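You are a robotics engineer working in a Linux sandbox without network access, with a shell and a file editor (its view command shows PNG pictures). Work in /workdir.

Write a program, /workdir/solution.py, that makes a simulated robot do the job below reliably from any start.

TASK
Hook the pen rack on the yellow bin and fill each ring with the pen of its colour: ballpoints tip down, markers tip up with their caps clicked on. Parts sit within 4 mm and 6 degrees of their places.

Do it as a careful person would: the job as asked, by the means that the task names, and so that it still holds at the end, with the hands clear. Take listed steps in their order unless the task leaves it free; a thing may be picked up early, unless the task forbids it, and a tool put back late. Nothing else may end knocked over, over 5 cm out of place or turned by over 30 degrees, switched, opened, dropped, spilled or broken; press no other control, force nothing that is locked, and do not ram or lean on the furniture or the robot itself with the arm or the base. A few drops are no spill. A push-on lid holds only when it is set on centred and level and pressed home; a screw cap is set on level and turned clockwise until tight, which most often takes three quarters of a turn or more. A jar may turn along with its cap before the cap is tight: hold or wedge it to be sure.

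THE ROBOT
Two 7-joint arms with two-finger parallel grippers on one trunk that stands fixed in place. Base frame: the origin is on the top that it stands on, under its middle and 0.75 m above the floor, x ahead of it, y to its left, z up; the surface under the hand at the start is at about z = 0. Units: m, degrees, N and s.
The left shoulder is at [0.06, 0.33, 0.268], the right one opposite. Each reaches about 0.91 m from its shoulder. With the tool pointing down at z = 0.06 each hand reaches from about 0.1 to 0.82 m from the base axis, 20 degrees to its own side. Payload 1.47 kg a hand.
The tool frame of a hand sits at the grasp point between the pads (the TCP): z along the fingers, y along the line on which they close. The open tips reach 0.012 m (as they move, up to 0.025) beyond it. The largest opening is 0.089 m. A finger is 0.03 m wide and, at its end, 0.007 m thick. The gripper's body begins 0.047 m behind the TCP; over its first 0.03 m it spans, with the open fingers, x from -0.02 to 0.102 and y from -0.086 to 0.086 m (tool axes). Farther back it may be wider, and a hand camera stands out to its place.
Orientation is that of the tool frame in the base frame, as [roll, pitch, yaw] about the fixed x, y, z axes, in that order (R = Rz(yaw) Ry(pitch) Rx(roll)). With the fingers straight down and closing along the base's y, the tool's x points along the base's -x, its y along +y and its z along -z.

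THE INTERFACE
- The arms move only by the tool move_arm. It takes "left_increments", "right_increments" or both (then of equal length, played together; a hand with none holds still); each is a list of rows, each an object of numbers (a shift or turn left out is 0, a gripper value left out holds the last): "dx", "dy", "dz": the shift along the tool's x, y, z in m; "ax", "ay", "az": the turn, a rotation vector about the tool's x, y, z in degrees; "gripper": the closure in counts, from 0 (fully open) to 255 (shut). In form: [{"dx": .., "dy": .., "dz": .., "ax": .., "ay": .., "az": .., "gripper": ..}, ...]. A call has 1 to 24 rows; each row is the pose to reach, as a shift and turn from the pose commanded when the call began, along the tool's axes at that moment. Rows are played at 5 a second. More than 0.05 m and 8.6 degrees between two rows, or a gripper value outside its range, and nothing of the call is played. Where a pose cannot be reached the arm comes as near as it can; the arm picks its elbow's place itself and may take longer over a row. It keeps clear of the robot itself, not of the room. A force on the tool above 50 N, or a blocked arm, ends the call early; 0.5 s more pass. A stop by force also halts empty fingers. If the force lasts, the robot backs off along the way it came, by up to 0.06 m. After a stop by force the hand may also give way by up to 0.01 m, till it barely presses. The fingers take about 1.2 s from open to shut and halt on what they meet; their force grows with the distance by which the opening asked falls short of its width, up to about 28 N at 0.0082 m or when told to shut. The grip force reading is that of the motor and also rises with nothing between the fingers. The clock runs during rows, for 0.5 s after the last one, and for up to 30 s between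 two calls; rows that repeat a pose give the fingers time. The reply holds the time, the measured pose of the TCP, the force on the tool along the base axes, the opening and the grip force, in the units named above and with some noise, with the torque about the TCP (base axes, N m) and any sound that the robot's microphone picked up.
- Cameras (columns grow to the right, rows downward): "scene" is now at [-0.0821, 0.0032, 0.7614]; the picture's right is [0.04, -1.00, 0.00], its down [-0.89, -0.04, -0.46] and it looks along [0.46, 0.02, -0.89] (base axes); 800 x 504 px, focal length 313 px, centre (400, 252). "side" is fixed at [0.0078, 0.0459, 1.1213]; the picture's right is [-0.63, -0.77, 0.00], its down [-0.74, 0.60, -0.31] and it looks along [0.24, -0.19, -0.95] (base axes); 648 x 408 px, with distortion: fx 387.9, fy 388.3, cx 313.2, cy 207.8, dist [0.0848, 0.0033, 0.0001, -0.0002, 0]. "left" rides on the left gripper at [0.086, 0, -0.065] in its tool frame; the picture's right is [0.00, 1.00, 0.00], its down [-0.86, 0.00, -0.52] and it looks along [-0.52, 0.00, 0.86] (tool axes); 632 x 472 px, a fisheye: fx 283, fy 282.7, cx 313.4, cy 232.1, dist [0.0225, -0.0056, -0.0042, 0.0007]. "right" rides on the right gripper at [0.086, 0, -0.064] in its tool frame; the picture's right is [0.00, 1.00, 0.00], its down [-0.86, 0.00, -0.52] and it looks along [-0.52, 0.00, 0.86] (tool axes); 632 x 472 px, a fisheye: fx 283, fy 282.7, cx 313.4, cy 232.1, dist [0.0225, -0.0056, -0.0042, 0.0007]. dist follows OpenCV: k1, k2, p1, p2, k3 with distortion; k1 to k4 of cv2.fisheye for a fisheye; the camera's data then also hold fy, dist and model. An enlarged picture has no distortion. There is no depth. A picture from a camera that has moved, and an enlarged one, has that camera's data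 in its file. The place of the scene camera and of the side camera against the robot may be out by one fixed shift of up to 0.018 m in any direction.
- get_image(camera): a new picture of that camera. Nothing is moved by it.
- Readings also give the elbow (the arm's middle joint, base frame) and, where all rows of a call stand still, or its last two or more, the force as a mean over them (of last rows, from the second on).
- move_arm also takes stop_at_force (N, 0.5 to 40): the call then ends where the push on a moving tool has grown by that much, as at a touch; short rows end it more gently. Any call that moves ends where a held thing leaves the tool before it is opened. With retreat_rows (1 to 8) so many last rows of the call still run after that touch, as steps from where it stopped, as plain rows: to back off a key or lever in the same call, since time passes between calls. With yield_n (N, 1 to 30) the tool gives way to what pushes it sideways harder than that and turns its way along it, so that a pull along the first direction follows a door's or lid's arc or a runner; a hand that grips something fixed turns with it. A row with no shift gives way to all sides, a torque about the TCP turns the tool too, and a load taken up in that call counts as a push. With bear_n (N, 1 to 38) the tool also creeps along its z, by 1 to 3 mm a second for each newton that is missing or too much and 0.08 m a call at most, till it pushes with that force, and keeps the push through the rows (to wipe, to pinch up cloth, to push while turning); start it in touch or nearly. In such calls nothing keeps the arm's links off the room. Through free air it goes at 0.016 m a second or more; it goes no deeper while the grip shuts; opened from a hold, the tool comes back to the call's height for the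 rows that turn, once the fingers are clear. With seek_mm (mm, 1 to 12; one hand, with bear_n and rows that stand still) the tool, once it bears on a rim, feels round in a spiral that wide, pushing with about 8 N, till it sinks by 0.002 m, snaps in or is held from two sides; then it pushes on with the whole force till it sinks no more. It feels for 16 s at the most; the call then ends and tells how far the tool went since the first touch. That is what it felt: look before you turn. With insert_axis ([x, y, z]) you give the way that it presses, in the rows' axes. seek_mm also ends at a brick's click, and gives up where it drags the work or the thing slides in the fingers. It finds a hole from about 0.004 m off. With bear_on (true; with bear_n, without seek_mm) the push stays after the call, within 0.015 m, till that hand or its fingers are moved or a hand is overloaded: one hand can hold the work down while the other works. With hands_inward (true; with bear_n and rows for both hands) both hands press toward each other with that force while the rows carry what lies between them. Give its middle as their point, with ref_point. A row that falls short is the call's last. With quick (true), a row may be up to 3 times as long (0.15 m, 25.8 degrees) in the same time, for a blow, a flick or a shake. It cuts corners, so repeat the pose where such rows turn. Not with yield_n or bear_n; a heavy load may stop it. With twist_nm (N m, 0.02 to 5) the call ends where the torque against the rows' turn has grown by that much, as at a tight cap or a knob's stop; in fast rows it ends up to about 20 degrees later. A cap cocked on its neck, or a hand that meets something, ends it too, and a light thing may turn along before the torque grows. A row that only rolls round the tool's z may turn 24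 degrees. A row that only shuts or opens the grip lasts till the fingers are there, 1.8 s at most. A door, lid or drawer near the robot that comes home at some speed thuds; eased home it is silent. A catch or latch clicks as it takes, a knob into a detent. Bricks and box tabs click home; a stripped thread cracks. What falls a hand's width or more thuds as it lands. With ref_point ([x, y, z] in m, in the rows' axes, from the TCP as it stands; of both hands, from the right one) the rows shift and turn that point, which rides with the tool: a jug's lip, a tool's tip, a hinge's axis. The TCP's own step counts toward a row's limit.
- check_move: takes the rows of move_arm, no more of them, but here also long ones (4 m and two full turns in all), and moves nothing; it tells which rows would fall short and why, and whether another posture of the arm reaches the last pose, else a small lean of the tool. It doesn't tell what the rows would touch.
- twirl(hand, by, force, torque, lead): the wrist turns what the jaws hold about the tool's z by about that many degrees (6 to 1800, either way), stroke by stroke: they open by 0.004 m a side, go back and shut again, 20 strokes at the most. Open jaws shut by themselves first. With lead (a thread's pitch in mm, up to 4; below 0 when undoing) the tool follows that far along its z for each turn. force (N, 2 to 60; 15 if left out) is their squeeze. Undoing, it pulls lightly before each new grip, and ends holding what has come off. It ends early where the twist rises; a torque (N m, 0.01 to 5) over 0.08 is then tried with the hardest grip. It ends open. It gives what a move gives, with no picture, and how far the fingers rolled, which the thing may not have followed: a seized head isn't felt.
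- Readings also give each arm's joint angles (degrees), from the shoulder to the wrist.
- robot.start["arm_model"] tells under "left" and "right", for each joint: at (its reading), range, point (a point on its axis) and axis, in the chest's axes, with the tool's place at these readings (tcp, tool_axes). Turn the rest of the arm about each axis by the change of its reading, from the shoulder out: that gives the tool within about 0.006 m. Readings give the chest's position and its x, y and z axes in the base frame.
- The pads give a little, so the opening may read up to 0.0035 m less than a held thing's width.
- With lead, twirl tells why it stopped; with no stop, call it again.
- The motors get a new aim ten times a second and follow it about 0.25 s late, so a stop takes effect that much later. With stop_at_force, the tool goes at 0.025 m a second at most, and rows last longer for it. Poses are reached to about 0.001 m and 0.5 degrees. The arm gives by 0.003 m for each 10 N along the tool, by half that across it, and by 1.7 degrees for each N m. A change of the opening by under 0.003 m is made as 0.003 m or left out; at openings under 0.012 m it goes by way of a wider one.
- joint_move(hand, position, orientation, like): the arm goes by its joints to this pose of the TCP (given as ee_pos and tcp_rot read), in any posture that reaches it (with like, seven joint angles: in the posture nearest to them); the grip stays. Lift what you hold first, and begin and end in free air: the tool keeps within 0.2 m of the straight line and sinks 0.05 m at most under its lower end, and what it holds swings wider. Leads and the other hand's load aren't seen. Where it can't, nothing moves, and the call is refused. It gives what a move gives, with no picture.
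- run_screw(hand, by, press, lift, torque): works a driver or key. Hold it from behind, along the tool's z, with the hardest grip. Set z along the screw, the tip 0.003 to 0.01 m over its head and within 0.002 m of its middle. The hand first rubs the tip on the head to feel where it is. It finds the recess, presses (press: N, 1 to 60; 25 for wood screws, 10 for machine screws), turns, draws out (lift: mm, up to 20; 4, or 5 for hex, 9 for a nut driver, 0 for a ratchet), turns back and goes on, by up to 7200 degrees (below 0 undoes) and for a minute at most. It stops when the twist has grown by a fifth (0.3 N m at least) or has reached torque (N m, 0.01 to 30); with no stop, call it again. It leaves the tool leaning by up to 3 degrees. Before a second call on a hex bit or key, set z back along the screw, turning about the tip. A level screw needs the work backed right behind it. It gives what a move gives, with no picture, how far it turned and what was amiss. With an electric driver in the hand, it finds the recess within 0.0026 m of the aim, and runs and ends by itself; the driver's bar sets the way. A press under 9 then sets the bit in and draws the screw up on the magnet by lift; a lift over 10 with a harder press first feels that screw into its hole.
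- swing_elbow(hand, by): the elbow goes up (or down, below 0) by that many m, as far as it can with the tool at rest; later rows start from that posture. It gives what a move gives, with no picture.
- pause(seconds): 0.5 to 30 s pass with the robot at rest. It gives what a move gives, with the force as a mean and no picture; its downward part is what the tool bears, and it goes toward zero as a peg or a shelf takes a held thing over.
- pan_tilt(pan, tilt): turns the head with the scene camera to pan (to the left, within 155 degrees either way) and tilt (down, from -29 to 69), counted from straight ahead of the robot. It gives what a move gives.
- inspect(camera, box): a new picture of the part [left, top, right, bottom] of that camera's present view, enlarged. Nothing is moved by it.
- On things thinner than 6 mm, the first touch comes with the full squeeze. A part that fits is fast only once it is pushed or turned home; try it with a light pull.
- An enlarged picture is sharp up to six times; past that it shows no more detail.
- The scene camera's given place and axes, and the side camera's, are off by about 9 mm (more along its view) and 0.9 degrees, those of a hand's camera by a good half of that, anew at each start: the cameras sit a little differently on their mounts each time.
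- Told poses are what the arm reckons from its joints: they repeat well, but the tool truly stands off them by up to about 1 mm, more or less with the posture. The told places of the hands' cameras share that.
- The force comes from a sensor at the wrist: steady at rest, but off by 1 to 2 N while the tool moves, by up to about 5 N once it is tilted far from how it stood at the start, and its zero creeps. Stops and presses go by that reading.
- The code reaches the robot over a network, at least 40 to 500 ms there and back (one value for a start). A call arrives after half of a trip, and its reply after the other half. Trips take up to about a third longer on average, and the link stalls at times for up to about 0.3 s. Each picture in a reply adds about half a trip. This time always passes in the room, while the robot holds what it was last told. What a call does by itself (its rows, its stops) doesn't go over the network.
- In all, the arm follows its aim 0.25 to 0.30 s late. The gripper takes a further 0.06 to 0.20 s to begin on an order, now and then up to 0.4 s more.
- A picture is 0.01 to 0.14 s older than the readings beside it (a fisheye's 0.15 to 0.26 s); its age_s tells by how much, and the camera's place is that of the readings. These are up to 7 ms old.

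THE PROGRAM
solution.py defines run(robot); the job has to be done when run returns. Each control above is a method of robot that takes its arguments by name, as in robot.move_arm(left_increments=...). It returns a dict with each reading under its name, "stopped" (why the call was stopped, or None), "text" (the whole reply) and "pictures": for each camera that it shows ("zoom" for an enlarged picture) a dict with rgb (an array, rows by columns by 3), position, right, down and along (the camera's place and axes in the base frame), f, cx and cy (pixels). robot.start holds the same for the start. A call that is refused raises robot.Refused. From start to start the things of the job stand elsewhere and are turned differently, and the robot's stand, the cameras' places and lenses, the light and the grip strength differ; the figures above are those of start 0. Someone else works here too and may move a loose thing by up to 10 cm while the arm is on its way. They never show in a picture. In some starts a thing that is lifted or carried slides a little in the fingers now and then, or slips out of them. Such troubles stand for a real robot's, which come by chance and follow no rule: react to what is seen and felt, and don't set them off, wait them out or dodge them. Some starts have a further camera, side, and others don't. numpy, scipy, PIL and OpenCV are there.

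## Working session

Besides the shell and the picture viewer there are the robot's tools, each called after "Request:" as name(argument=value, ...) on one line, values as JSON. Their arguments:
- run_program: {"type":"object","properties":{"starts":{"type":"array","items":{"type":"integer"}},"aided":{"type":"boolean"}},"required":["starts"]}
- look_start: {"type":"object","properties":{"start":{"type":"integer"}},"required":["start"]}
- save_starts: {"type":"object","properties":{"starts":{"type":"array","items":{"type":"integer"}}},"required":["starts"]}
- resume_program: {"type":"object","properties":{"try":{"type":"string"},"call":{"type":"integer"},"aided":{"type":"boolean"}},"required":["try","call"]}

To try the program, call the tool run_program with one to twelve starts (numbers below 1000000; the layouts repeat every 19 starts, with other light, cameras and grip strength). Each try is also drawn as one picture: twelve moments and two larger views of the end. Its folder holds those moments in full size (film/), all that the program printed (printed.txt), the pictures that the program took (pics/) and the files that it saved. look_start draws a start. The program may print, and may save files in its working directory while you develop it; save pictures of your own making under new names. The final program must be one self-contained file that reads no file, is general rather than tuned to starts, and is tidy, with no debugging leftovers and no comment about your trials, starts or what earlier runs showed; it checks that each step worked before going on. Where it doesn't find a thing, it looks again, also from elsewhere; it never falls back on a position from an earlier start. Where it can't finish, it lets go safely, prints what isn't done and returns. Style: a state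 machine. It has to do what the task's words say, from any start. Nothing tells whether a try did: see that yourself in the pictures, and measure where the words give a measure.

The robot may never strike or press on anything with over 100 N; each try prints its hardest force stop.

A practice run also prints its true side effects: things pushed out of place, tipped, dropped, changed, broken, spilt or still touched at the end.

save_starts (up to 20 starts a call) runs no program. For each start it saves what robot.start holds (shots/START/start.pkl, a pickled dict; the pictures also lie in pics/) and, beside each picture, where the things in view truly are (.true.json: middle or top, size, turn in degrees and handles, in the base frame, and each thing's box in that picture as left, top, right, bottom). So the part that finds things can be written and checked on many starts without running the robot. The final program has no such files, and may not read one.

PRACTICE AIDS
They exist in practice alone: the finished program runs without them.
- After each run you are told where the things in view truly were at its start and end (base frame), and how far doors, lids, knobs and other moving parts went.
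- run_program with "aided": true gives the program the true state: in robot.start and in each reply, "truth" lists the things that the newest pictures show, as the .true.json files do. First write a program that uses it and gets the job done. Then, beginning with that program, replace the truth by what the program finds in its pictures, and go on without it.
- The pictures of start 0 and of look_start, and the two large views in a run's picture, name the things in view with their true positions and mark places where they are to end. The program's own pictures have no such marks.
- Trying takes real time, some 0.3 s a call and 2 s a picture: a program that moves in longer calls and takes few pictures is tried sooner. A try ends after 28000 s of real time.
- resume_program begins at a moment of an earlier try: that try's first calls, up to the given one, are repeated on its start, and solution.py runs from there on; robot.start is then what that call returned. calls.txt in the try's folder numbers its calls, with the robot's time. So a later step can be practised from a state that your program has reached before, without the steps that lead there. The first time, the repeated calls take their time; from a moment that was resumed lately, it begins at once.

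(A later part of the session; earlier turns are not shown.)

```bash
cd /workdir; cat src/a_head.py src/b_arm.py src/c_body.py
```

```text
"""Hook the pen rack on the yellow bin, stand each pen in the ring of its colour and cap the open markers."""
import copy
import itertools
import math
import time
from collections import Counter, namedtuple

import cv2
import numpy as np
from scipy.ndimage import gaussian_filter, gaussian_filter1d
from scipy.sparse.csgraph import dijkstra
from scipy.spatial import cKDTree
from scipy.spatial.transform import Rotation

HANDS = ("left", "right")
UP = np.array([0.0, 0.0, 1.0])


class Trouble(Exception):
    """A step did not work; the state machine decides how to go on."""


class Refusal(Trouble):
    """The robot refused a call, and nothing moved."""


class NoWay(Trouble):
    """An arm could not get to where it was wanted; it rests in free air."""


# ---------------------------------------------------------------- geometry

def unit(vector):
    return np.asarray(vector, float) / np.linalg.norm(vector)


def heading(degrees):
    return np.array([math.cos(math.radians(degrees)), math.sin(math.radians(degrees)), 0.0])


def bearing(vector):
    return math.degrees(math.atan2(vector[1], vector[0]))


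def wrap(degrees):
    return (degrees + 180) % 360 - 180


def turn(axis, degrees):
    return Rotation.from_euler(axis, degrees, degrees=True).as_matrix()


def roll_pitch_yaw(matrix):
    yaw = bearing(matrix[:3, 0])
    rest = turn("z", -yaw) @ matrix[:3, :3]
    return [math.degrees(math.atan2(-rest[1, 2], rest[1, 1])), math.degrees(math.atan2(-rest[2, 0], rest[0, 0])), yaw]


def pose(position, rotation=np.eye(3)):
    matrix = np.eye(4)
    matrix[:3, :3], matrix[:3, 3] = rotation, position
    return matrix


def level_pose(x, y, z, yaw):
    return pose([x, y, z], turn("z", yaw))


def shifted(matrix, shift):
    return pose(matrix[:3, 3] + shift, matrix[:3, :3])


def carry(matrix, points):
    """Points given in the frame `matrix`, in the frame around it."""
    return np.asarray(points) @ matrix[:3, :3].T + matrix[:3, 3]


def carry_balls(matrix, balls):
    return np.c_[carry(matrix, balls[:, :3]), balls[:, 3]]


def inverse(matrix):
    return pose(-matrix[:3, :3].T @ matrix[:3, 3], matrix[:3, :3].T)


def gap(one, other):
    """Distance and angle between two poses."""
    angle = Rotation.from_matrix(one[:3, :3].T @ other[:3, :3]).magnitude()
    return np.linalg.norm(one[:3, 3] - other[:3, 3]), math.degrees(angle)


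def fingers_down(yaw, lean=0.0):
    """Tool axes with the camera side toward `yaw` and the wrist leant that way by `lean`."""
    return turn("z", yaw) @ turn("y", lean) @ np.diag([1.0, -1.0, -1.0])


def standing(point, azimuth):
    """A frame on the point with its x axis up and its z axis toward the azimuth."""
    return pose(point, turn("z", azimuth + 180) @ turn("y", -90))


# ---------------------------------------------------------------- the arms' shape and kinematics

def row_of_balls(start, end, radius, count):
    return [(*point, radius) for point in np.linspace(start, end, count)]


# Balls (x, y, z, radius) that fill each link of the right arm, from its shoulder, with all joints at zero.
# The left arm is its mirror image.
LINK_BALLS = {
    0: row_of_balls((0, 0, -0.25), (0, 0, -0.1), 0.068, 5),
    1: [(0, 0, -0.05, 0.052), (0, 0, 0, 0.052), (0, 0.04, 0, 0.052)],
    2: [(0, 0.092, 0, 0.054), (0, 0.1, 0.06, 0.048), (0, 0.07, 0.12, 0.05), (0, 0, 0.14, 0.052), (0, 0, 0.19, 0.048)],
    3: [(0.01, 0, 0.24, 0.048), (0.0525, 0, 0.293, 0.05), (0.0525, -0.04, 0.293, 0.048)],
    4: [(0.0525, -0.08, 0.293, 0.048), (0.015, -0.085, 0.335, 0.042), (-0.02, -0.05, 0.38, 0.044), (-0.025, 0, 0.42, 0.046)],
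    5: [(-0.025, 0, 0.47, 0.044), (-0.025, 0.015, 0.52, 0.044), (-0.025, 0.045, 0.575, 0.04), (-0.025, 0.05, 0.6355, 0.046)],
    6: [(-0.025, -0.01, 0.6355, 0.046), (-0.065, -0.005, 0.6355, 0.044), (-0.101, 0, 0.635, 0.046), (-0.101, 0, 0.69, 0.046)],
}
# The gripper's body, its camera and its plug, in tool axes.
PALM_BALLS = ([(0, 0, -0.16, 0.046), (0.093, 0, -0.082, 0.021), (0.07, 0, -0.101, 0.011), (0.05, 0, -0.114, 0.011), (0.003, 0, -0.068, 0.024)]
              + [(x, side * y, z, radius) for side in (-1, 1) for x, y, z, radius in
                 ((0.003, 0.028, -0.068, 0.024), (-0.008, 0.039, -0.058, 0.012), (0.014, 0.039, -0.058, 0.012), (0, 0.02, -0.095, 0.031),
                  (0, 0.011, -0.125, 0.037), (-0.043, 0.008, -0.095, 0.016), (-0.043, 0.008, -0.11, 0.016))])
# The mast that carries the head, in the base frame.
MAST_BALLS = np.array(row_of_balls((0, 0, 0.04), (-0.125, 0, 0.7), 0.025, 17) + row_of_balls((-0.07, 0, 0.08), (0.06, 0, 0.08), 0.028, 4)
                      + [(0, 0, 0.02, 0.045), (-0.1, 0, 0.77, 0.07)])
FULL_OPENING = 0.0888
CAMERA_MOUNT = pose([0.0864, 0.0, -0.0645], turn("y", -31.12) @ turn("z", 90))


def fingertip_reach(opening):
    """How far the tips stand beyond the TCP: the fingers swing on links."""
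    return math.sqrt(0.055 ** 2 - (opening / 2 - 0.009) ** 2) - 0.030


def gripper_balls(opening):
    tip, half = fingertip_reach(opening), opening / 2
    balls = list(PALM_BALLS)
    for side in (-1, 1):
        balls += [(x, side * (half + 0.0035), tip - 0.004, 0.004) for x in (-0.011, 0, 0.011)]
        balls += [(x, side * (half + 0.007), tip - back, 0.008) for x in (-0.008, 0.008) for back in (0.017, 0.033)]
        balls += [(0, side * (half + 0.014), tip - 0.05, 0.014), (0, side * (half + 0.037), tip - 0.067, 0.013)]
    return np.array(balls)


class Chain:
    """One arm's kinematics, for many postures (rows of seven radians) at once."""

    def __init__(self, model, chest):
        self.axes = np.array([unit(axis) for axis in model["axis"]])
        self.points = np.array(model["point"]) + chest
        self.known_at = np.radians(model["at"])
        self.low, self.high = (np.radians(model["range"]) + np.radians([6, -6])).T
        self.tool_then = pose(np.array(model["tcp"]) + chest, Rotation.from_matrix(np.array(model["tool_axes"]).T).as_matrix())
        self.shoulder = self.points[1]
        self.skew = np.array([np.cross(np.eye(3), axis) for axis in self.axes])
        upright = self.links(np.zeros((1, 7)))[0]
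        self.ball_link = np.array([link for link, balls in LINK_BALLS.items() for _ in balls])
        balls = np.array([ball for balls in LINK_BALLS.values() for ball in balls]) * [1, np.sign(self.axes[0, 2]), 1, 1]
        self.ball_radii = balls[:, 3]
        self.ball_points = np.array([carry(inverse(upright[link]), self.shoulder + ball[:3]) for link, ball in zip(self.ball_link, balls)])

    def links(self, postures):
        """How each link has moved since the model's posture: an array of postures x 8 x 4 x 4."""
        angles = (postures - self.known_at)[:, :, None, None]
        spins = np.eye(3) + np.sin(angles) * self.skew + (1 - np.cos(angles)) * (self.skew @ self.skew)
        moves = np.tile(np.eye(4), (len(postures), 8, 1, 1))
        moves[:, 1:, :3, :3] = spins
        moves[:, 1:, :3, 3] = self.points - np.einsum("njab,jb->nja", spins, self.points)
        for link in range(2, 8):
            moves[:, link] = moves[:, link - 1] @ moves[:, link]
        return moves

    def tool(self, postures):
        return self.links(postures)[:, 7] @ self.tool_then

    def balls(self, postures, tool_balls):
        """Middles (postures x balls x 3) and radii of the arm's balls, followed by those that ride on the tool."""
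        moves = self.links(postures)
        own, tools = moves[:, self.ball_link], moves[:, 7] @ self.tool_then
        arm = np.einsum("nsab,sb->nsa", own[:, :, :3, :3], self.ball_points) + own[:, :, :3, 3]
        hand = np.einsum("nab,sb->nsa", tools[:, :3, :3], tool_balls[:, :3]) + tools[:, None, :3, 3]
        return np.concatenate([arm, hand], axis=1), np.r_[self.ball_radii, tool_balls[:, 3]]

    def slopes(self, moves):
        """The tool's shift and (scaled) turn for each joint's turn: postures x 7 x 6."""
        axes = np.einsum("njab,jb->nja", moves[:, :7, :3, :3], self.axes)
        points = np.einsum("njab,jb->nja", moves[:, :7, :3, :3], self.points) + moves[:, :7, :3, 3]
        tcp = (moves[:, 7] @ self.tool_then)[:, None, :3, 3]
        return np.concatenate([np.cross(axes, tcp - points), 0.25 * axes], axis=2)

    def awkwardness(self, postures):
        """Zero for an easy posture; grows toward a joint's limit or a singular posture."""
        to_limit = np.minimum(postures - self.low, self.high - postures)
        weakest = np.linalg.svd(self.slopes(self.links(postures)), compute_uv=False)[:, -1]
        return (np.maximum(0, 1 - to_limit / 0.35) ** 2).sum(axis=1) + 3 * np.maximum(0, 1 - weakest / 0.07) ** 2

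    def solve(self, targets, seeds, rounds=40):
        """Postures near the seeds that put the tool at the targets, and which of them do."""
        postures = np.clip(seeds, self.low, self.high)
        targets = np.broadcast_to(targets, (len(postures), 4, 4))
        solved = np.zeros(len(postures), bool)
        for _ in range(rounds):
            open_rows = np.flatnonzero(~solved)
            if not len(open_rows):
                break
            moves = self.links(postures[open_rows])
            tools, wanted = moves[:, 7] @ self.tool_then, targets[open_rows]
            twist = Rotation.from_matrix(wanted[:, :3, :3] @ tools[:, :3, :3].transpose(0, 2, 1)).as_rotvec()
            miss = np.c_[wanted[:, :3, 3] - tools[:, :3, 3], 0.25 * twist]
            solved[open_rows] = np.linalg.norm(miss, axis=1) < 5e-4
            slopes = self.slopes(moves)
            step = (slopes @ np.linalg.solve(slopes.transpose(0, 2, 1) @ slopes + 4e-4 * np.eye(6), miss[:, :, None]))[:, :, 0]
            step /= np.maximum(1, np.abs(step).max(axis=1, keepdims=True) / 0.5)
            postures[open_rows] = np.clip(postures[open_rows] + step, self.low, self.high)
        return postures, solved


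# ---------------------------------------------------------------- moving the robot

def grip_counts(opening):
    return int(round(np.clip(255 * (1 - opening / FULL_OPENING), 0, 255)))


class Body:
    """The robot's controls, and its latest readings."""

    def __init__(self, robot):
        self.robot = robot
        self.reading = robot.start
        chest = np.array(robot.start["chest position"])
        self.chains = {hand: Chain(robot.start["arm_model"][hand], chest) for hand in HANDS}
        self.aims = {hand: self.pose(hand) for hand in HANDS}
        self.views = dict(robot.start["pictures"])

    def act(self, control, **arguments):
        try:
            reply = getattr(self.robot, control)(**arguments)
        except self.robot.Refused as refusal:
            raise Refusal(f"{control} was refused: {refusal}") from None
        if "left_ee_pos" in reply:
            self.reading = reply
        self.views.update(reply.get("pictures") or {})
        return reply

    def pose(self, hand):
        return pose(self.reading[f"{hand}_ee_pos"], turn("xyz", self.reading[f"{hand}_tcp_rot"]))

    def posture(self, hand):
        return np.radians(self.reading[f"{hand}_joint angles"])

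    def opening(self, hand):
        return self.reading[f"{hand}_gripper_width"]

    def force(self, hand):
        return np.array(self.reading.get(f"{hand}_mean force", self.reading[f"{hand}_contact_force"]))

    def moment(self, hand):
        return np.array(self.reading[f"{hand}_moment"])

    def play(self, hand, rows, **options):
        return self.act("move_arm", **{f"{hand}_increments": rows}, **options)

    def glide(self, hand, target, stride=0.03, opening=None, rest=0, **options):
        """Move the tool in a straight line; `rest` rows at the end let it settle."""
        change = inverse(self.aims[hand]) @ target
        shift, twist = change[:3, 3], Rotation.from_matrix(change[:3, :3]).as_rotvec(degrees=True)
        count = min(24 - rest, max(1, math.ceil(np.linalg.norm(shift) / stride), math.ceil(np.linalg.norm(twist) / 7.5)))
        grip = {} if opening is None else {"gripper": grip_counts(opening)}
        rows = [dict(zip(("dx", "dy", "dz", "ax", "ay", "az"), (np.r_[shift, twist] * min(row / count, 1)).tolist()), **grip)
                for row in range(1, count + rest + 1)]
        reply = self.play(hand, rows, **options)
        distance, angle = gap(self.pose(hand), target)
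        self.aims[hand] = target
        if reply["stopped"]:
            self.aims[hand] = shifted(target, self.pose(hand)[:3, 3] - target[:3, 3])
        elif "stop_at_force" not in options and (angle > 2.5 or distance > 0.004):
            self.aims[hand] = self.pose(hand)
        return reply

    def go(self, hand, target, **options):
        """A glide that has to arrive."""
        self.glide(hand, target, **options)
        distance, angle = gap(self.pose(hand), target)
        if distance > 0.004 or angle > 2.5:
            raise Trouble(f"the {hand} hand stopped {distance * 1000:.0f} mm and {angle:.0f} degrees short")

    def rise(self, hand, height, **options):
        self.glide(hand, shifted(self.aims[hand], UP * height), **options)

    def seek(self, hand):
        """Bear down and feel round in a spiral until the held thing sinks into a hole."""
        if not self.play(hand, [{}] * 2, bear_n=8, seek_mm=4, insert_axis=(-self.pose(hand)[2, :3]).tolist())["stopped"]:
            self.rise(hand, 0.004, rest=1)  # takes the push off
        self.aims[hand] = self.pose(hand)

    def set_opening(self, hand, opening):
        self.play(hand, [{"gripper": grip_counts(opening)}] * 2)
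        return self.opening(hand)

    def swing(self, hand, posture):
        """Go by the joints to a nearby posture."""
        target = self.chains[hand].tool(posture[None])[0]
        self.act("joint_move", hand=hand, position=target[:3, 3].tolist(), orientation=roll_pitch_yaw(target), like=np.degrees(posture).tolist())
        self.aims[hand] = target
        if gap(self.pose(hand), target)[0] > 0.02:
            self.aims[hand] = self.pose(hand)
            raise Trouble(f"the {hand} arm was stopped on its way")


# ---------------------------------------------------------------- planning round the things in the room

Box = namedtuple("Box", "frame half rounding")
Plan = namedtuple("Plan", "cost hand choice posture")
NO_BALLS = np.zeros((0, 4))
CLUTTER_HEIGHT = 0.06
UNSEEN_HEIGHT = 0.27
TALL_MARGIN = 0.02
TRAVEL_MARGINS = (0.03, 0.02, 0.012)
MOST_BULGE = 0.02
DETOUR_COST = 0.3
BATCH = 64


def solids_of(thing, place):
    return [Box(place @ pose(np.add(low, high) / 2), np.subtract(high, low) / 2, thing.rounding) for low, high in thing.boxes]


def distance_to_box(points, solid):
    beyond = np.abs((points - solid.frame[:3, 3]) @ solid.frame[:3, :3]) - solid.half
    return np.linalg.norm(np.maximum(beyond, 0), axis=-1) + np.minimum(beyond.max(axis=-1), 0) - solid.rounding


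def least_gap(middles, radii, others, other_radii):
    squares = (middles ** 2).sum(-1)[..., :, None] + (others ** 2).sum(-1)[..., None, :] - 2 * middles @ np.swapaxes(others, -1, -2)
    return (np.sqrt(np.maximum(squares, 0)) - radii[:, None] - other_radii).min(axis=(-1, -2))


class Planner:
    """Finds postures and paths that keep clear of the table, the known things and the robot itself."""

    def __init__(self, body):
        self.body = body
        self.solids = []
        self.seen = []  # circles (middle, radius) within which the tall things are known
        self.tall = None
        self.load = NO_BALLS
        self.parked = {}
        self.random = np.random.default_rng(0)

    def carried(self, hand):
        return np.vstack([gripper_balls(self.body.opening(hand)), self.load])

    def avoid(self, points):
        """Keep clear of these points on tall things, of what is under them and of what may be a little above them."""
        if len(points):
            self.tall = cKDTree(np.vstack([points + UP * height for height in np.arange(-0.09, 0.1, 0.03)]))

    def room_clearance(self, middles, radii):
        clear = np.where(middles[..., 2] < radii - 0.0005, 0, 1.0)
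        for solid in self.solids:
            clear = np.minimum(clear, distance_to_box(middles, solid))
        if self.tall is not None:
            clear = np.minimum(clear, self.tall.query(middles, distance_upper_bound=0.16)[0] - TALL_MARGIN)
        return clear - radii

    def room_for(self, paths, tool_balls):
        """The least room that each path (a list of the tool's poses) leaves to balls that ride on the tool."""
        paths = np.asarray(paths)
        middles = np.einsum("kmab,sb->kmsa", paths[..., :3, :3], tool_balls[:, :3]) + paths[:, :, None, :3, 3]
        return self.room_clearance(middles, tool_balls[:, 3]).min(axis=(1, 2))

    def beyond_seen(self, points):
        return np.min([np.linalg.norm(points[..., :2] - middle[:2], axis=-1) - radius for middle, radius in self.seen] or [1], axis=0)

    def clutter_height(self, middles):
        """How high unlisted things may reach: low where the table has been looked over, high elsewhere."""
        return np.interp(self.beyond_seen(middles), (0, 0.15), (CLUTTER_HEIGHT, UNSEEN_HEIGHT))

    def clearance(self, hand, postures, tool_balls, planning=False):
        """The least room left to the tool by the things, to the arm by the things, and to both by the robot.
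        In planning, the other arm counts as parked and the tool may go down among the clutter."""
        if len(postures) > BATCH:
            return np.hstack([self.clearance(hand, postures[first:first + BATCH], tool_balls, planning) for first in range(0, len(postures), BATCH)])
        chain, other = self.body.chains[hand], HANDS[hand == "left"]
        middles, radii = chain.balls(postures, tool_balls)
        link = np.r_[chain.ball_link, np.full(len(tool_balls), 7)]
        room = self.room_clearance(middles, radii)
        over_clutter = np.minimum(room, middles[..., 2] - radii - self.clutter_height(middles))
        tool = (room if planning else over_clutter)[:, link == 7].min(axis=1)
        arm = over_clutter[:, (link >= 3) & (link < 7)].min(axis=1)
        other_posture = self.parked[other][0].posture if planning and other in self.parked else self.body.posture(other)
        others, other_radii = self.body.chains[other].balls(other_posture[None], np.array(PALM_BALLS + [(0, 0, -0.01, 0.06)]))
        fixed = np.vstack([np.c_[others[0], other_radii], MAST_BALLS])
        own = least_gap(middles[:, link > 1], radii[link > 1], fixed[:, :3], fixed[:, 3])
        for inner, outer in ((link <= 1, link >= 4), (link == 2, link >= 5), (link == 3, link >= 6), (link == 4, link == 7)):
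            own = np.minimum(own, least_gap(middles[:, inner], radii[inner], middles[:, outer], radii[outer]))
        return tool, arm, own

    def seeds(self, hand, count):
        chain = self.body.chains[hand]
        seeds = self.random.uniform(chain.low, chain.high, (count, 7))
        seeds[:, 1], seeds[:, 3] = self.random.uniform(-0.7, 1.2, count), self.random.uniform(1.0, 2.8, count)
        seeds[:, [0, 2, 4]] *= 0.7
        return seeds

    def plans(self, hand, choices, tool_balls, tries=24):
        """Postures to begin the choices in, the easiest first. A choice is a list of poses that the tool glides
        through; the first is in free air. Choices that can't be done are left out."""
        chain, now = self.body.chains[hand], self.body.posture(hand)
        choices = np.asarray(choices)
        which = np.repeat(np.flatnonzero(self.room_for(choices, tool_balls) > 0), tries)
        postures = self.seeds(hand, len(which))
        postures[::tries] = now
        first, cost = None, np.zeros(len(which))
        for step in range(choices.shape[1]):
            if not len(which):
                return []
            before = postures
            postures, good = chain.solve(choices[which, step], before)
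            first = postures if step == 0 else first
            good &= (step == 0) | (np.abs(postures - before).max(axis=1) < 0.9)
            which, postures, first, cost = which[good], postures[good], first[good], cost[good]
            tool, arm, own = self.clearance(hand, postures, tool_balls, planning=True)
            cost = cost + (chain.awkwardness(postures) + 2 * np.maximum(0, 1 - own / 0.05) ** 2 + np.maximum(0, 1 - arm / 0.08) ** 2
                           + 0.3 * np.maximum(0, 1 - tool / 0.02) ** 2 + 2 * np.maximum(0, 1 - tool / 0.003) ** 2) * 3 / choices.shape[1]
            good = (arm > 0.012) & (own > 0.015)
            which, postures, first, cost = which[good], postures[good], first[good], cost[good]
        elbows = np.einsum("nab,b->na", chain.links(first)[:, 3], np.r_[chain.points[3], 1])
        cost = cost + 0.06 * np.abs(first - now).sum(axis=1) + 2 * (0.57 - elbows[:, 2])
        best = {}
        for index in np.argsort(cost):
            best.setdefault((which[index], *(first[index, [0, 4]] > 0)), Plan(cost[index], hand, int(which[index]), first[index]))
        return list(best.values())

    def is_clear(self, hand, start, end, margin):
        """Whether the straight way between two postures is free. Where an end is tight, the way may be as tight near it."""
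        length = np.abs(end - start).max()
        along = np.linspace(0, length, max(4, int(length / 0.04)))
        tool, arm, own = self.clearance(hand, np.linspace(start, end, len(along)), self.carried(hand))
        for room, wanted in ((tool, margin), (arm, margin + 0.012), (own, 0.015)):
            allowed = np.minimum(wanted, np.minimum(room[0] + 0.075 * along, room[-1] + 0.075 * along[::-1]) - 0.003)
            if (room < allowed).any():
                return False
        return True

    def way(self, hand, goal, margin):
        """Postures that lead to the goal, if any do: the shortest free chain among random ones between here and there."""
        chain, start = self.body.chains[hand], self.body.posture(hand)
        if self.is_clear(hand, start, goal, margin):
            return [goal]
        shares = self.random.uniform(-0.3, 1.3, (1500, 1)).clip(0, 1)
        vias = (start + shares * (goal - start) + self.random.normal(0, 1, (1500, 7)) * self.random.uniform(0.1, 0.8, (1500, 1))).clip(chain.low, chain.high)
        tool, arm, own = self.clearance(hand, vias, self.carried(hand))
        vias = vias[(tool > margin + 0.02) & (arm > margin + 0.03) & (own > 0.025) & (chain.tool(vias)[:, 2, 3] < 0.65) & (chain.awkwardness(vias) < 1.5)]
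        stops = np.vstack([start, goal, vias[:250]])
        lengths = np.linalg.norm((stops[:, None] - stops) * [1, 1, 1, 1, 0.7, 0.7, 0.3], axis=2)
        lengths, free = lengths + 0.15 * lengths ** 2 + 0.6, set()
        for _ in range(700):
            toward = dijkstra(lengths, indices=1, return_predecessors=True)[1]
            route = [0]
            while toward[route[-1]] >= 0:
                route.append(toward[route[-1]])
            if route[-1] != 1:
                break
            for leg in zip(route, route[1:]):
                if leg not in free and not self.is_clear(hand, *stops[list(leg)], margin):
                    lengths[leg] = lengths[leg[::-1]] = np.inf
                    break
                free.add(leg)
            else:
                return list(stops[route[1:]])
        return []

    def route(self, plans):
        """The easiest of an arm's plans to which there is a free way, and that way. A narrow one is the last resort."""
        hand = plans[0].hand
        start = self.body.posture(hand)
        for margin in TRAVEL_MARGINS:
            for plan in sorted(plans[:8], key=lambda plan: plan.cost + DETOUR_COST * (not self.is_clear(hand, start, plan.posture, margin)))[:4]:
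                ends = self.way(hand, plan.posture, margin)
                if ends:
                    trace("route", margin, len(ends))
                    return plan, ends
        raise NoWay(f"the {hand} arm found no way")

    def follow(self, hand, end, longest=1.3):
        """Swing straight to a posture, in stretches so short and so nearly straight that the arm has to keep to them.
        Gives whether it did."""
        start = self.body.posture(hand)
        track = self.body.chains[hand].tool(np.linspace(start, end, 21))[:, :3, 3]
        bulge = np.linalg.norm(track - np.linspace(track[0], track[-1], 21), axis=1).max()
        count = math.ceil(max(np.abs(end - start)[:6].max() / longest, math.sqrt(bulge / MOST_BULGE), 0.5))
        for posture in np.linspace(start, end, 1 + count)[1:]:
            try:
                self.body.swing(hand, posture)
                trace("swing", hand, np.round(np.degrees(self.body.posture(hand) - posture)), self.body.reading["time"])
            except Refusal:
                trace("refused", np.round(np.degrees(self.body.posture(hand))), np.round(np.degrees(posture)))
                if longest < 0.2:
                    raise
                self.follow(hand, posture, longest / 3)
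            if np.abs(self.body.posture(hand) - posture).max() > 0.35:
                return False
        return True

    def travel(self, plans):
        """Swing an arm to one of its plans. Plan anew where it strays, and try another where it is refused. Gives that plan."""
        hand = plans[0].hand
        for _ in range(5):
            plan, ends = self.route(plans)
            try:
                for end in ends:
                    if not self.follow(hand, end):
                        break
            except Refusal:
                plans = [other for other in plans if np.abs(other.posture - plan.posture).max() > 0.5] or plans
            if np.all(np.less(gap(self.body.pose(hand), self.body.chains[hand].tool(plan.posture[None])[0]), (0.01, 3))):
                return plan
        raise NoWay(f"the {hand} arm did not keep to its way")
```

```bash
cd /workdir; sed -n 1,100p src/i_job.py; echo ......; sed -n 163,410p src/i_job.py
```

```text
# ---------------------------------------------------------------- the job

SURE = 0.65
LEAST_OUTLINE = {"rack": 0.7, "marker": 0.68, "ballpoint": 0.5, "cap": 0.92}
LEAST_RIMS = 0.5
MOST_SETBACKS = 7
MOST_LOOKS = 9
HAND_CHANGE_COST = 0.5
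SET_DOWN_COST = 12
FAILURE_COST = 5
PRESS_FORCE = 32
MOST_NUDGE = 0.038
SLIDES = (0.0005, 0.0025, 0.006)
AIM_OUT = 0.001
SEEK_FROM = {"marker": -0.01, "ballpoint": 0.005}
LOOK_MARGIN = 0.015


class Job:
    """The state machine. Each state is a method that does one step, checks it and returns the next state."""

    def __init__(self, robot):
        self.body = Body(robot)
        self.planner, self.eyes = Planner(self.body), Eyes(self.body)
        self.things = make_things()
        self.table = Table(self.things)
        self.todo, self.undone = [name for name in self.things if name != "bin"], []
        self.bin = self.rack = self.focus = self.overview = None
        self.tall = NO_BALLS  # what stands high on the table, apart from the job's things
        self.placed = {}  # poses in the rack's frame
        self.waited = set()  # things that have been put off
        self.vacated = {}  # where things lay
        self.nudged = np.zeros(3)  # how far the bin has been slid
        self.away = set(HANDS)  # the arms that are not parked
        # The present step: who takes what, from where, how it is held (in the tool's frame) and from which side it goes home.
        self.hand = self.thing = self.sighting = self.rest = self.grip = self.held = self.azimuth = None
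        self.setbacks = self.looks = 0
        self.attempt, self.failures = None, Counter()  # a hand with its kind of grip or its side, and how often each has failed

    def run(self, state):
        while state:
            try:
                trace("STATE", self, state)
                state = state()
            except Trouble as trouble:
                self.setbacks += 1
                self.failures[self.attempt] += 1
                print(f"{self.thing.name if self.thing else 'survey'}: {trouble}")
                state = self.recover if self.setbacks < 2 * MOST_SETBACKS else self.report

    # ------------------------------------------------------------ what is where

    def furnish(self):
        """Tell the planner what stands in the way."""
        places = {name: self.rack @ place for name, place in self.placed.items()}
        if self.bin is not None:
            places["bin"] = self.bin
        for name in self.todo[1:]:
            sighting = self.table.best(name, SURE)
            if sighting and (self.rest is None or not lies_on(self.table.middle(name, sighting), self.thing, self.rest, 0.015)):
                places[name] = sighting.pose
        self.planner.solids = [solid for name, place in places.items() for solid in solids_of(self.things[name], place)]
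        self.planner.load = NO_BALLS if self.held is None else carry_balls(self.held, self.thing.balls)

    def showing(self, picture, name=None):
        """The picture, knowing which other things may hide this one."""
        places = {other: self.rack @ place for other, place in self.placed.items()}
        if self.held is not None:
            places[self.thing.name] = self.held_pose()
        return picture.behind(np.vstack([self.tall] + [carry_balls(place, self.things[other].balls) for other, place in places.items() if other != name]))

    def note(self, picture):
        """Search a picture for the things still to do, knowing what hides the table. Gives the new sightings."""
        screens = solids_of(self.things["bin"], self.bin)
        rack = "rack" in self.todo and self.thing is not self.things["rack"] and self.table.best("rack", SURE)
        if rack:
            screens += solids_of(self.things["rack"], rack.pose)
        return self.table.note(self.showing(picture).behind(boxes=screens), self.todo[bool(rack):])

    def look_around(self):
        """Look down on the part of the table that most needs it."""
        spot = self.table.next_to_see(self.focus)
        trace("look at", spot)
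        picture = self.look_down_on(spot, 0.33)
        if picture:
            self.note(picture)

    def map_tall(self, pictures, middle, radius):
        """Note what stands high within this circle, from pictures taken over it."""
        rack = "rack" in self.todo and self.table.best("rack", 0.4)
        tall = tall_points(pictures, [(self.things["bin"], self.bin)] + ([(self.things["rack"], rack.pose)] if rack else []))
        self.tall = np.vstack([self.tall, np.c_[tall, np.full(len(tall), TALL_MARGIN)]])
        self.planner.avoid(self.tall[:, :3])
        self.planner.seen.append((middle, radius))

    def find_bin(self, pictures):
        """Search the pictures for the bin; its outline tells its front from its back. Gives whether it is there."""
        thing = self.things["bin"]
......
    def fit_rest(self, picture, guess):
        """How the thing rests, and how much too little of its outline or of its rims is found. Where its paints leave its direction
        open, the outline decides. Its shadow or a gleam on it may pass for its edge, so the fine fit begins from either side too."""
        middle, upright = carry(guess, self.thing.middle), is_upright(guess)
        yaws, spin = ((0,), 0) if upright else (self.thing.yaws, 6 if self.thing.sort == "cap" else 3)
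        pivot = pose(self.thing.middle, guess[:3, :3].T if upright else np.eye(3))
        starts = []
        for yaw in yaws:
            turned = level_pose(*middle, yaw) @ pose(-middle) @ guess
            rough, _ = fit([picture], self.thing.outline, turned, (0.008, 0.004, 0, 0, 0, spin), 0.016, pivot)
            starts += [turned] + [rough @ pose([0, aside, 0]) for aside in (0, 0.005, -0.005)]
        fits = [fit([picture], self.thing.outline, start, (0.003, 0.003, 0, 0, 0, spin), 0.005, pivot) for start in starts]
        place, found = max(fits, key=lambda result: result[1])
        _, rims = fit([picture], self.thing.rims, place, (0.0005, 0, 0, 0, 0, 0), 0.002)
        trace("rest", place, [found for _, found in fits])
        trace("rims", rims)
        return place, max(LEAST_OUTLINE[self.thing.sort] - found, LEAST_RIMS - rims)

    def recognise(self, picture):
        """See from close by whether the sighting is the thing, and measure how that rests. Otherwise doubt the sighting."""
        name, middle, lack = self.thing.name, self.table.middle(self.thing.name, self.sighting), 1
        near = [sighting for sighting in self.note(picture)[name]
                if np.linalg.norm(self.table.middle(name, sighting) - middle) < 0.04 and sighting.match > 0.5]
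        if near:
            picture = self.showing(self.eyes.look(self.hand, np.vstack([carry(sighting.pose, self.thing.surround) for sighting in near])))
            self.rest, lack = min((self.fit_rest(picture, sighting.pose) for sighting in near), key=lambda result: result[1])
        lack -= 0.03 * min(2, len(self.table.doubts(name, self.sighting)))
        trace("match", [sighting.match for sighting in near], lack)
        if lack <= 0:
            self.table.confirm(self.thing, self.rest)
            self.furnish()
            return True
        self.table.doubt(name, self.sighting, 0.7 if lack < 0.12 else 0.35)
        if self.sighting.worth > SURE and not near:
            self.focus = middle
            self.table.unsee(middle)
        return False

    def fellows(self):
        """The other things of the present one's sort that are still to do."""
        return [name for name in self.todo if name != self.thing.name and self.things[name].sort == self.thing.sort]

    def may_wait(self):
        return self.thing.name not in self.waited and bool(self.fellows())

    def check_hold(self):
        if abs(self.body.opening(self.hand) - self.thing.width + 0.001) > 0.003:
            raise Trouble("it is not in the fingers")

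    def check_slide(self, picture):
        """See that the lower end has not swung aside. From steeply above, a small change is no more than a guess."""
        held = self.held
        self.fit_hold(picture)
        if np.linalg.norm((inverse(held) @ self.held)[1:3, 3]) > 0.0035:
            raise Trouble("it has slid in the fingers")
        self.held = held

    def held_pose(self):
        return self.body.pose(self.hand) @ self.held

    def home(self):
        """Where the present thing belongs."""
        if self.thing.name == "rack":
            return self.bin @ Rack.seat
        if self.thing.sort == "cap":
            return self.marker() @ pose([CAP_SEAT, 0, 0])
        return standing(self.hole() - UP * Rack.depth, self.azimuth)

    def hole(self):
        return carry(self.rack, Rack.holes[self.thing.name])

    def depth(self):
        """How far the held pen's lower end is down its ring."""
        return self.hole()[2] - self.held_pose()[2, 3]

    def marker(self):
        return self.rack @ self.placed[self.thing.name.split()[0]]

    # ------------------------------------------------------------ planning

    def path_home(self, azimuth, held):
        if self.thing.name == "rack":
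            return hook_path(self.home(), held)
        return cap_path(self.marker(), azimuth, held) if self.thing.sort == "cap" else ring_path(self.thing, self.hole(), azimuth, held)

    def deliveries(self, hand, held):
        """Plans to take the thing home if it is held so; each one's choice is its azimuth."""
        roll = math.degrees(math.atan2(held[1, 2], held[1, 1]))
        azimuths = [0] if self.thing.name == "rack" else bearing(self.rack[:3, 0]) - roll + np.arange(0, 360, 15)
        paths = [self.path_home(azimuth, held) for azimuth in azimuths]
        roomy = np.flatnonzero(self.planner.room_for([path[:-2] for path in paths], carry_balls(held, self.thing.balls)) > 0)
        paths = [paths[index] + way_out(paths[index][-1], self.thing) for index in roomy]
        plans = self.planner.plans(hand, paths, gripper_balls(self.thing.width + OPEN_BARELY)) if paths else []
        plans = [plan._replace(choice=azimuths[roomy[plan.choice]]) for plan in plans]
        return sorted((plan._replace(cost=plan.cost + 2 * self.failures[self.side(hand, plan.choice)]) for plan in plans), key=lambda plan: plan.cost)

    def side(self, hand, azimuth):
        return hand, "side", round(azimuth / 15) % 24

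    def margin(self):
        """The room that the hand has to leave as it takes a thing: more once something has gone wrong."""
        return 0.003 + 0.001 * min(self.setbacks, 3)

    def transfers(self, rests):
        """Plans to take the thing from one of these rests toward its home, the easiest first; each one's choice is a rest and a grip."""
        transfers = []
        for grips in grips_for(self.thing, rests[0]):
            options = list(itertools.product(rests, grips))
            for hand in HANDS:
                onward = dict.fromkeys(DETOURS, SET_DOWN_COST)
                for plan in self.planner.plans(hand, [grip_path(*option) for option in options], grip_balls(grips[0], self.margin())):
                    rest, grip = options[plan.choice]
                    if grip.kind not in onward:
                        onward[grip.kind] = min((way.cost for way in self.deliveries(hand, inverse(grip.tool))), default=SET_DOWN_COST)
                    extra = grip.cost + onward[grip.kind] + HAND_CHANGE_COST * (hand != self.hand) + FAILURE_COST * self.failures[hand, grip.kind]
                    transfers.append(plan._replace(cost=plan.cost + extra, choice=(rest, grip)))
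            if any(self.failures[plan.hand, plan.choice[1].kind] < 2 for plan in transfers):
                break
        return sorted(transfers, key=lambda plan: plan.cost)

    def nudge_needed(self):
        """The shift that takes the bin away from a thing close beside it, if there is any leeway left for that."""
        x, y, _ = carry(inverse(self.bin) @ self.rest, self.thing.middle)
        beyond = np.abs([x, y]) - Bin.half
        away = -np.sign((x, y)[beyond.argmax()]) * self.bin[:3, beyond.argmax()]
        shift = MOST_NUDGE * away - self.nudged
        return shift if -0.01 < beyond.max() < 0.07 and shift @ away > 0.01 and self.setbacks < MOST_SETBACKS else None

    def resume(self):
        """The state that goes on from where the present thing is."""
        return self.bring if self.held is not None else self.review if self.thing.name in self.placed else self.find

    def park(self, hand):
        if hand in self.away:
            self.planner.travel(self.planner.parked[hand])
            self.away.remove(hand)

    def move(self, plans):
        """Swing the first plan's arm to one of its plans, the other arm being out of the way. Gives that plan's choice."""
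        if not plans:
            raise NoWay("no arm can get there")
        hand = plans[0].hand
        self.park(HANDS[hand == "left"])
        self.hand = hand
        self.away.add(hand)
        return self.planner.travel([plan for plan in plans if plan.hand == hand]).choice

    def look_from(self, poses):
        """A picture from whichever of the tool's poses is easiest to reach, if any is. A hand that holds a thing looks itself."""
        self.furnish()
        hands = HANDS if self.held is None else [self.hand]
        plans = [plan for hand in hands for plan in self.planner.plans(hand, [[tool] for tool in poses], self.planner.carried(hand) + [0, 0, 0, LOOK_MARGIN])]
        try:
            self.move(sorted(plans, key=lambda plan: plan.cost + 2 * HAND_CHANGE_COST * (plan.hand != self.hand)))
        except NoWay:
            return None
        return self.eyes.look(self.hand)

    def look_down_on(self, spot, height):
        return self.look_from([pose(spot + height * UP, fingers_down(yaw, -12)) for yaw in range(0, 360, 45)])

    def look_at_rack(self, place):
        """An enlarged picture of the rack, and of the present thing at this place."""
        return self.eyes.look(self.hand, np.vstack([carry(place, self.thing.surround), carry(self.rack, Rack.surround)]))

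    def settle(self, target):
        """Glide to the target, and take up what the held thing's lower end still lacks."""
        self.body.go(self.hand, target, rest=1)
        lack = (target @ self.held)[:3, 3] - self.held_pose()[:3, 3]
        self.body.go(self.hand, shifted(target, lack), rest=1)

    def feel_in(self, seat):
        """Lower the rack between the bin's sides; where it lands on one, the torque tells which. Gives the seat as felt."""
        body, hand = self.body, self.hand
        self.settle(seat @ pose([0.009, 0, 0.06]) @ inverse(self.held))
        idle = body.moment(hand)
        for step in (0.002, 0.0016, 0.0013, 0.001, 0.001, 0.001):
            if not body.glide(hand, shifted(body.aims[hand], UP * (seat[2, 3] + 0.012 - self.held_pose()[2, 3])), stride=0.005, stop_at_force=5)["stopped"]:
                return seat
            body.rise(hand, -0.002, rest=2)
            aside = -np.sign((body.moment(hand) - idle) @ seat[:3, 0]) * step * seat[:3, 1]
            trace("landed", self.held_pose()[2, 3] - seat[2, 3], body.moment(hand) - idle, aside)
            body.rise(hand, 0.006)
            body.go(hand, shifted(body.aims[hand], aside), rest=1)
            seat = shifted(seat, aside)
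        raise Trouble("it did not go into the bin")

    # ------------------------------------------------------------ states

    def survey(self):
        """Park the arms, and look the table over with the head and then with the nearer hand."""
        head = Picture(self.body.views["scene"])
        self.focus = head.eye - head.frame[:3, 2] * head.eye[2] / head.frame[2, 2]
        for hand, side in zip(HANDS, (1, -1)):
            shoulder = self.body.chains[hand].shoulder * [1, 1, 0]
            azimuth = side * np.clip(side * bearing(shoulder - self.focus) % 360, 80, 135)
            poses = [[pose(shoulder + 0.36 * heading(azimuth) + 0.42 * UP, fingers_down(azimuth + yaw))] for yaw in (0, 90, 180, 270)]
            self.planner.parked[hand] = self.planner.plans(hand, poses, gripper_balls(FULL_OPENING))[:1]
        hands = sorted(HANDS, key=lambda hand: -np.linalg.norm(self.body.chains[hand].shoulder - self.focus))
        for hand in hands:
            calibrated = self.eyes.calibrate(hand, self.body.robot.start["pictures"][hand])
            self.park(hand)
            if not calibrated:
                self.eyes.calibrate(hand, self.eyes.look(hand).data)
        self.overview = self.eyes.look("scene")
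        self.table.note(self.overview, ["bin", "rack"])
        return self.sweep

    def sweep(self):
        """Pass a camera along the near side of the bin, to find the bin and whatever stands tall behind it."""
        sighting = self.table.best("bin", 0.3)
        if sighting:
            self.focus = sighting.pose[:3, 3]
        self.hand = min(HANDS, key=lambda hand: np.linalg.norm(self.body.chains[hand].shoulder - self.focus))
        out, pictures = bearing(self.focus), []
        for aside in (-0.15, -0.05, 0.05, 0.15):
            picture = self.look_from([pose(self.focus - 0.13 * heading(out) + aside * heading(out + 90) + 0.36 * UP, fingers_down(out + 180, 10))])
            if picture:
                pictures.append(picture)
                self.table.note(picture, ["rack"])
        if not self.find_bin(pictures):
            raise Trouble("the bin is not to be seen")
        self.focus = self.bin[:3, 3]
        self.map_tall(pictures, self.focus, 0.5)
        self.table.centre = self.focus
        self.table.unseen[:] = 1
        for picture in [self.overview, *pictures]:
            self.note(picture)
        self.look_around()
        return self.choose

    def choose(self):
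        """Turn to the next thing, leaving out those that have nothing to go on."""
        self.thing = self.rest = None
        self.setbacks = self.looks = 0
        self.failures.clear()
        while self.todo and ("rack" in self.undone or self.todo[0].split()[0] in self.undone):
            self.undone.append(self.todo.pop(0))
        if not self.todo:
            return self.finish
        self.thing, self.focus = self.things[self.todo[0]], self.bin[:3, 3]
        return self.find

    def find(self):
        """Take the best sighting of the thing; without a good one, look from elsewhere and ask for less."""
        self.rest = None
        self.sighting = self.table.best(self.thing.name, SURE - 0.04 * self.looks)
        if self.sighting:
```

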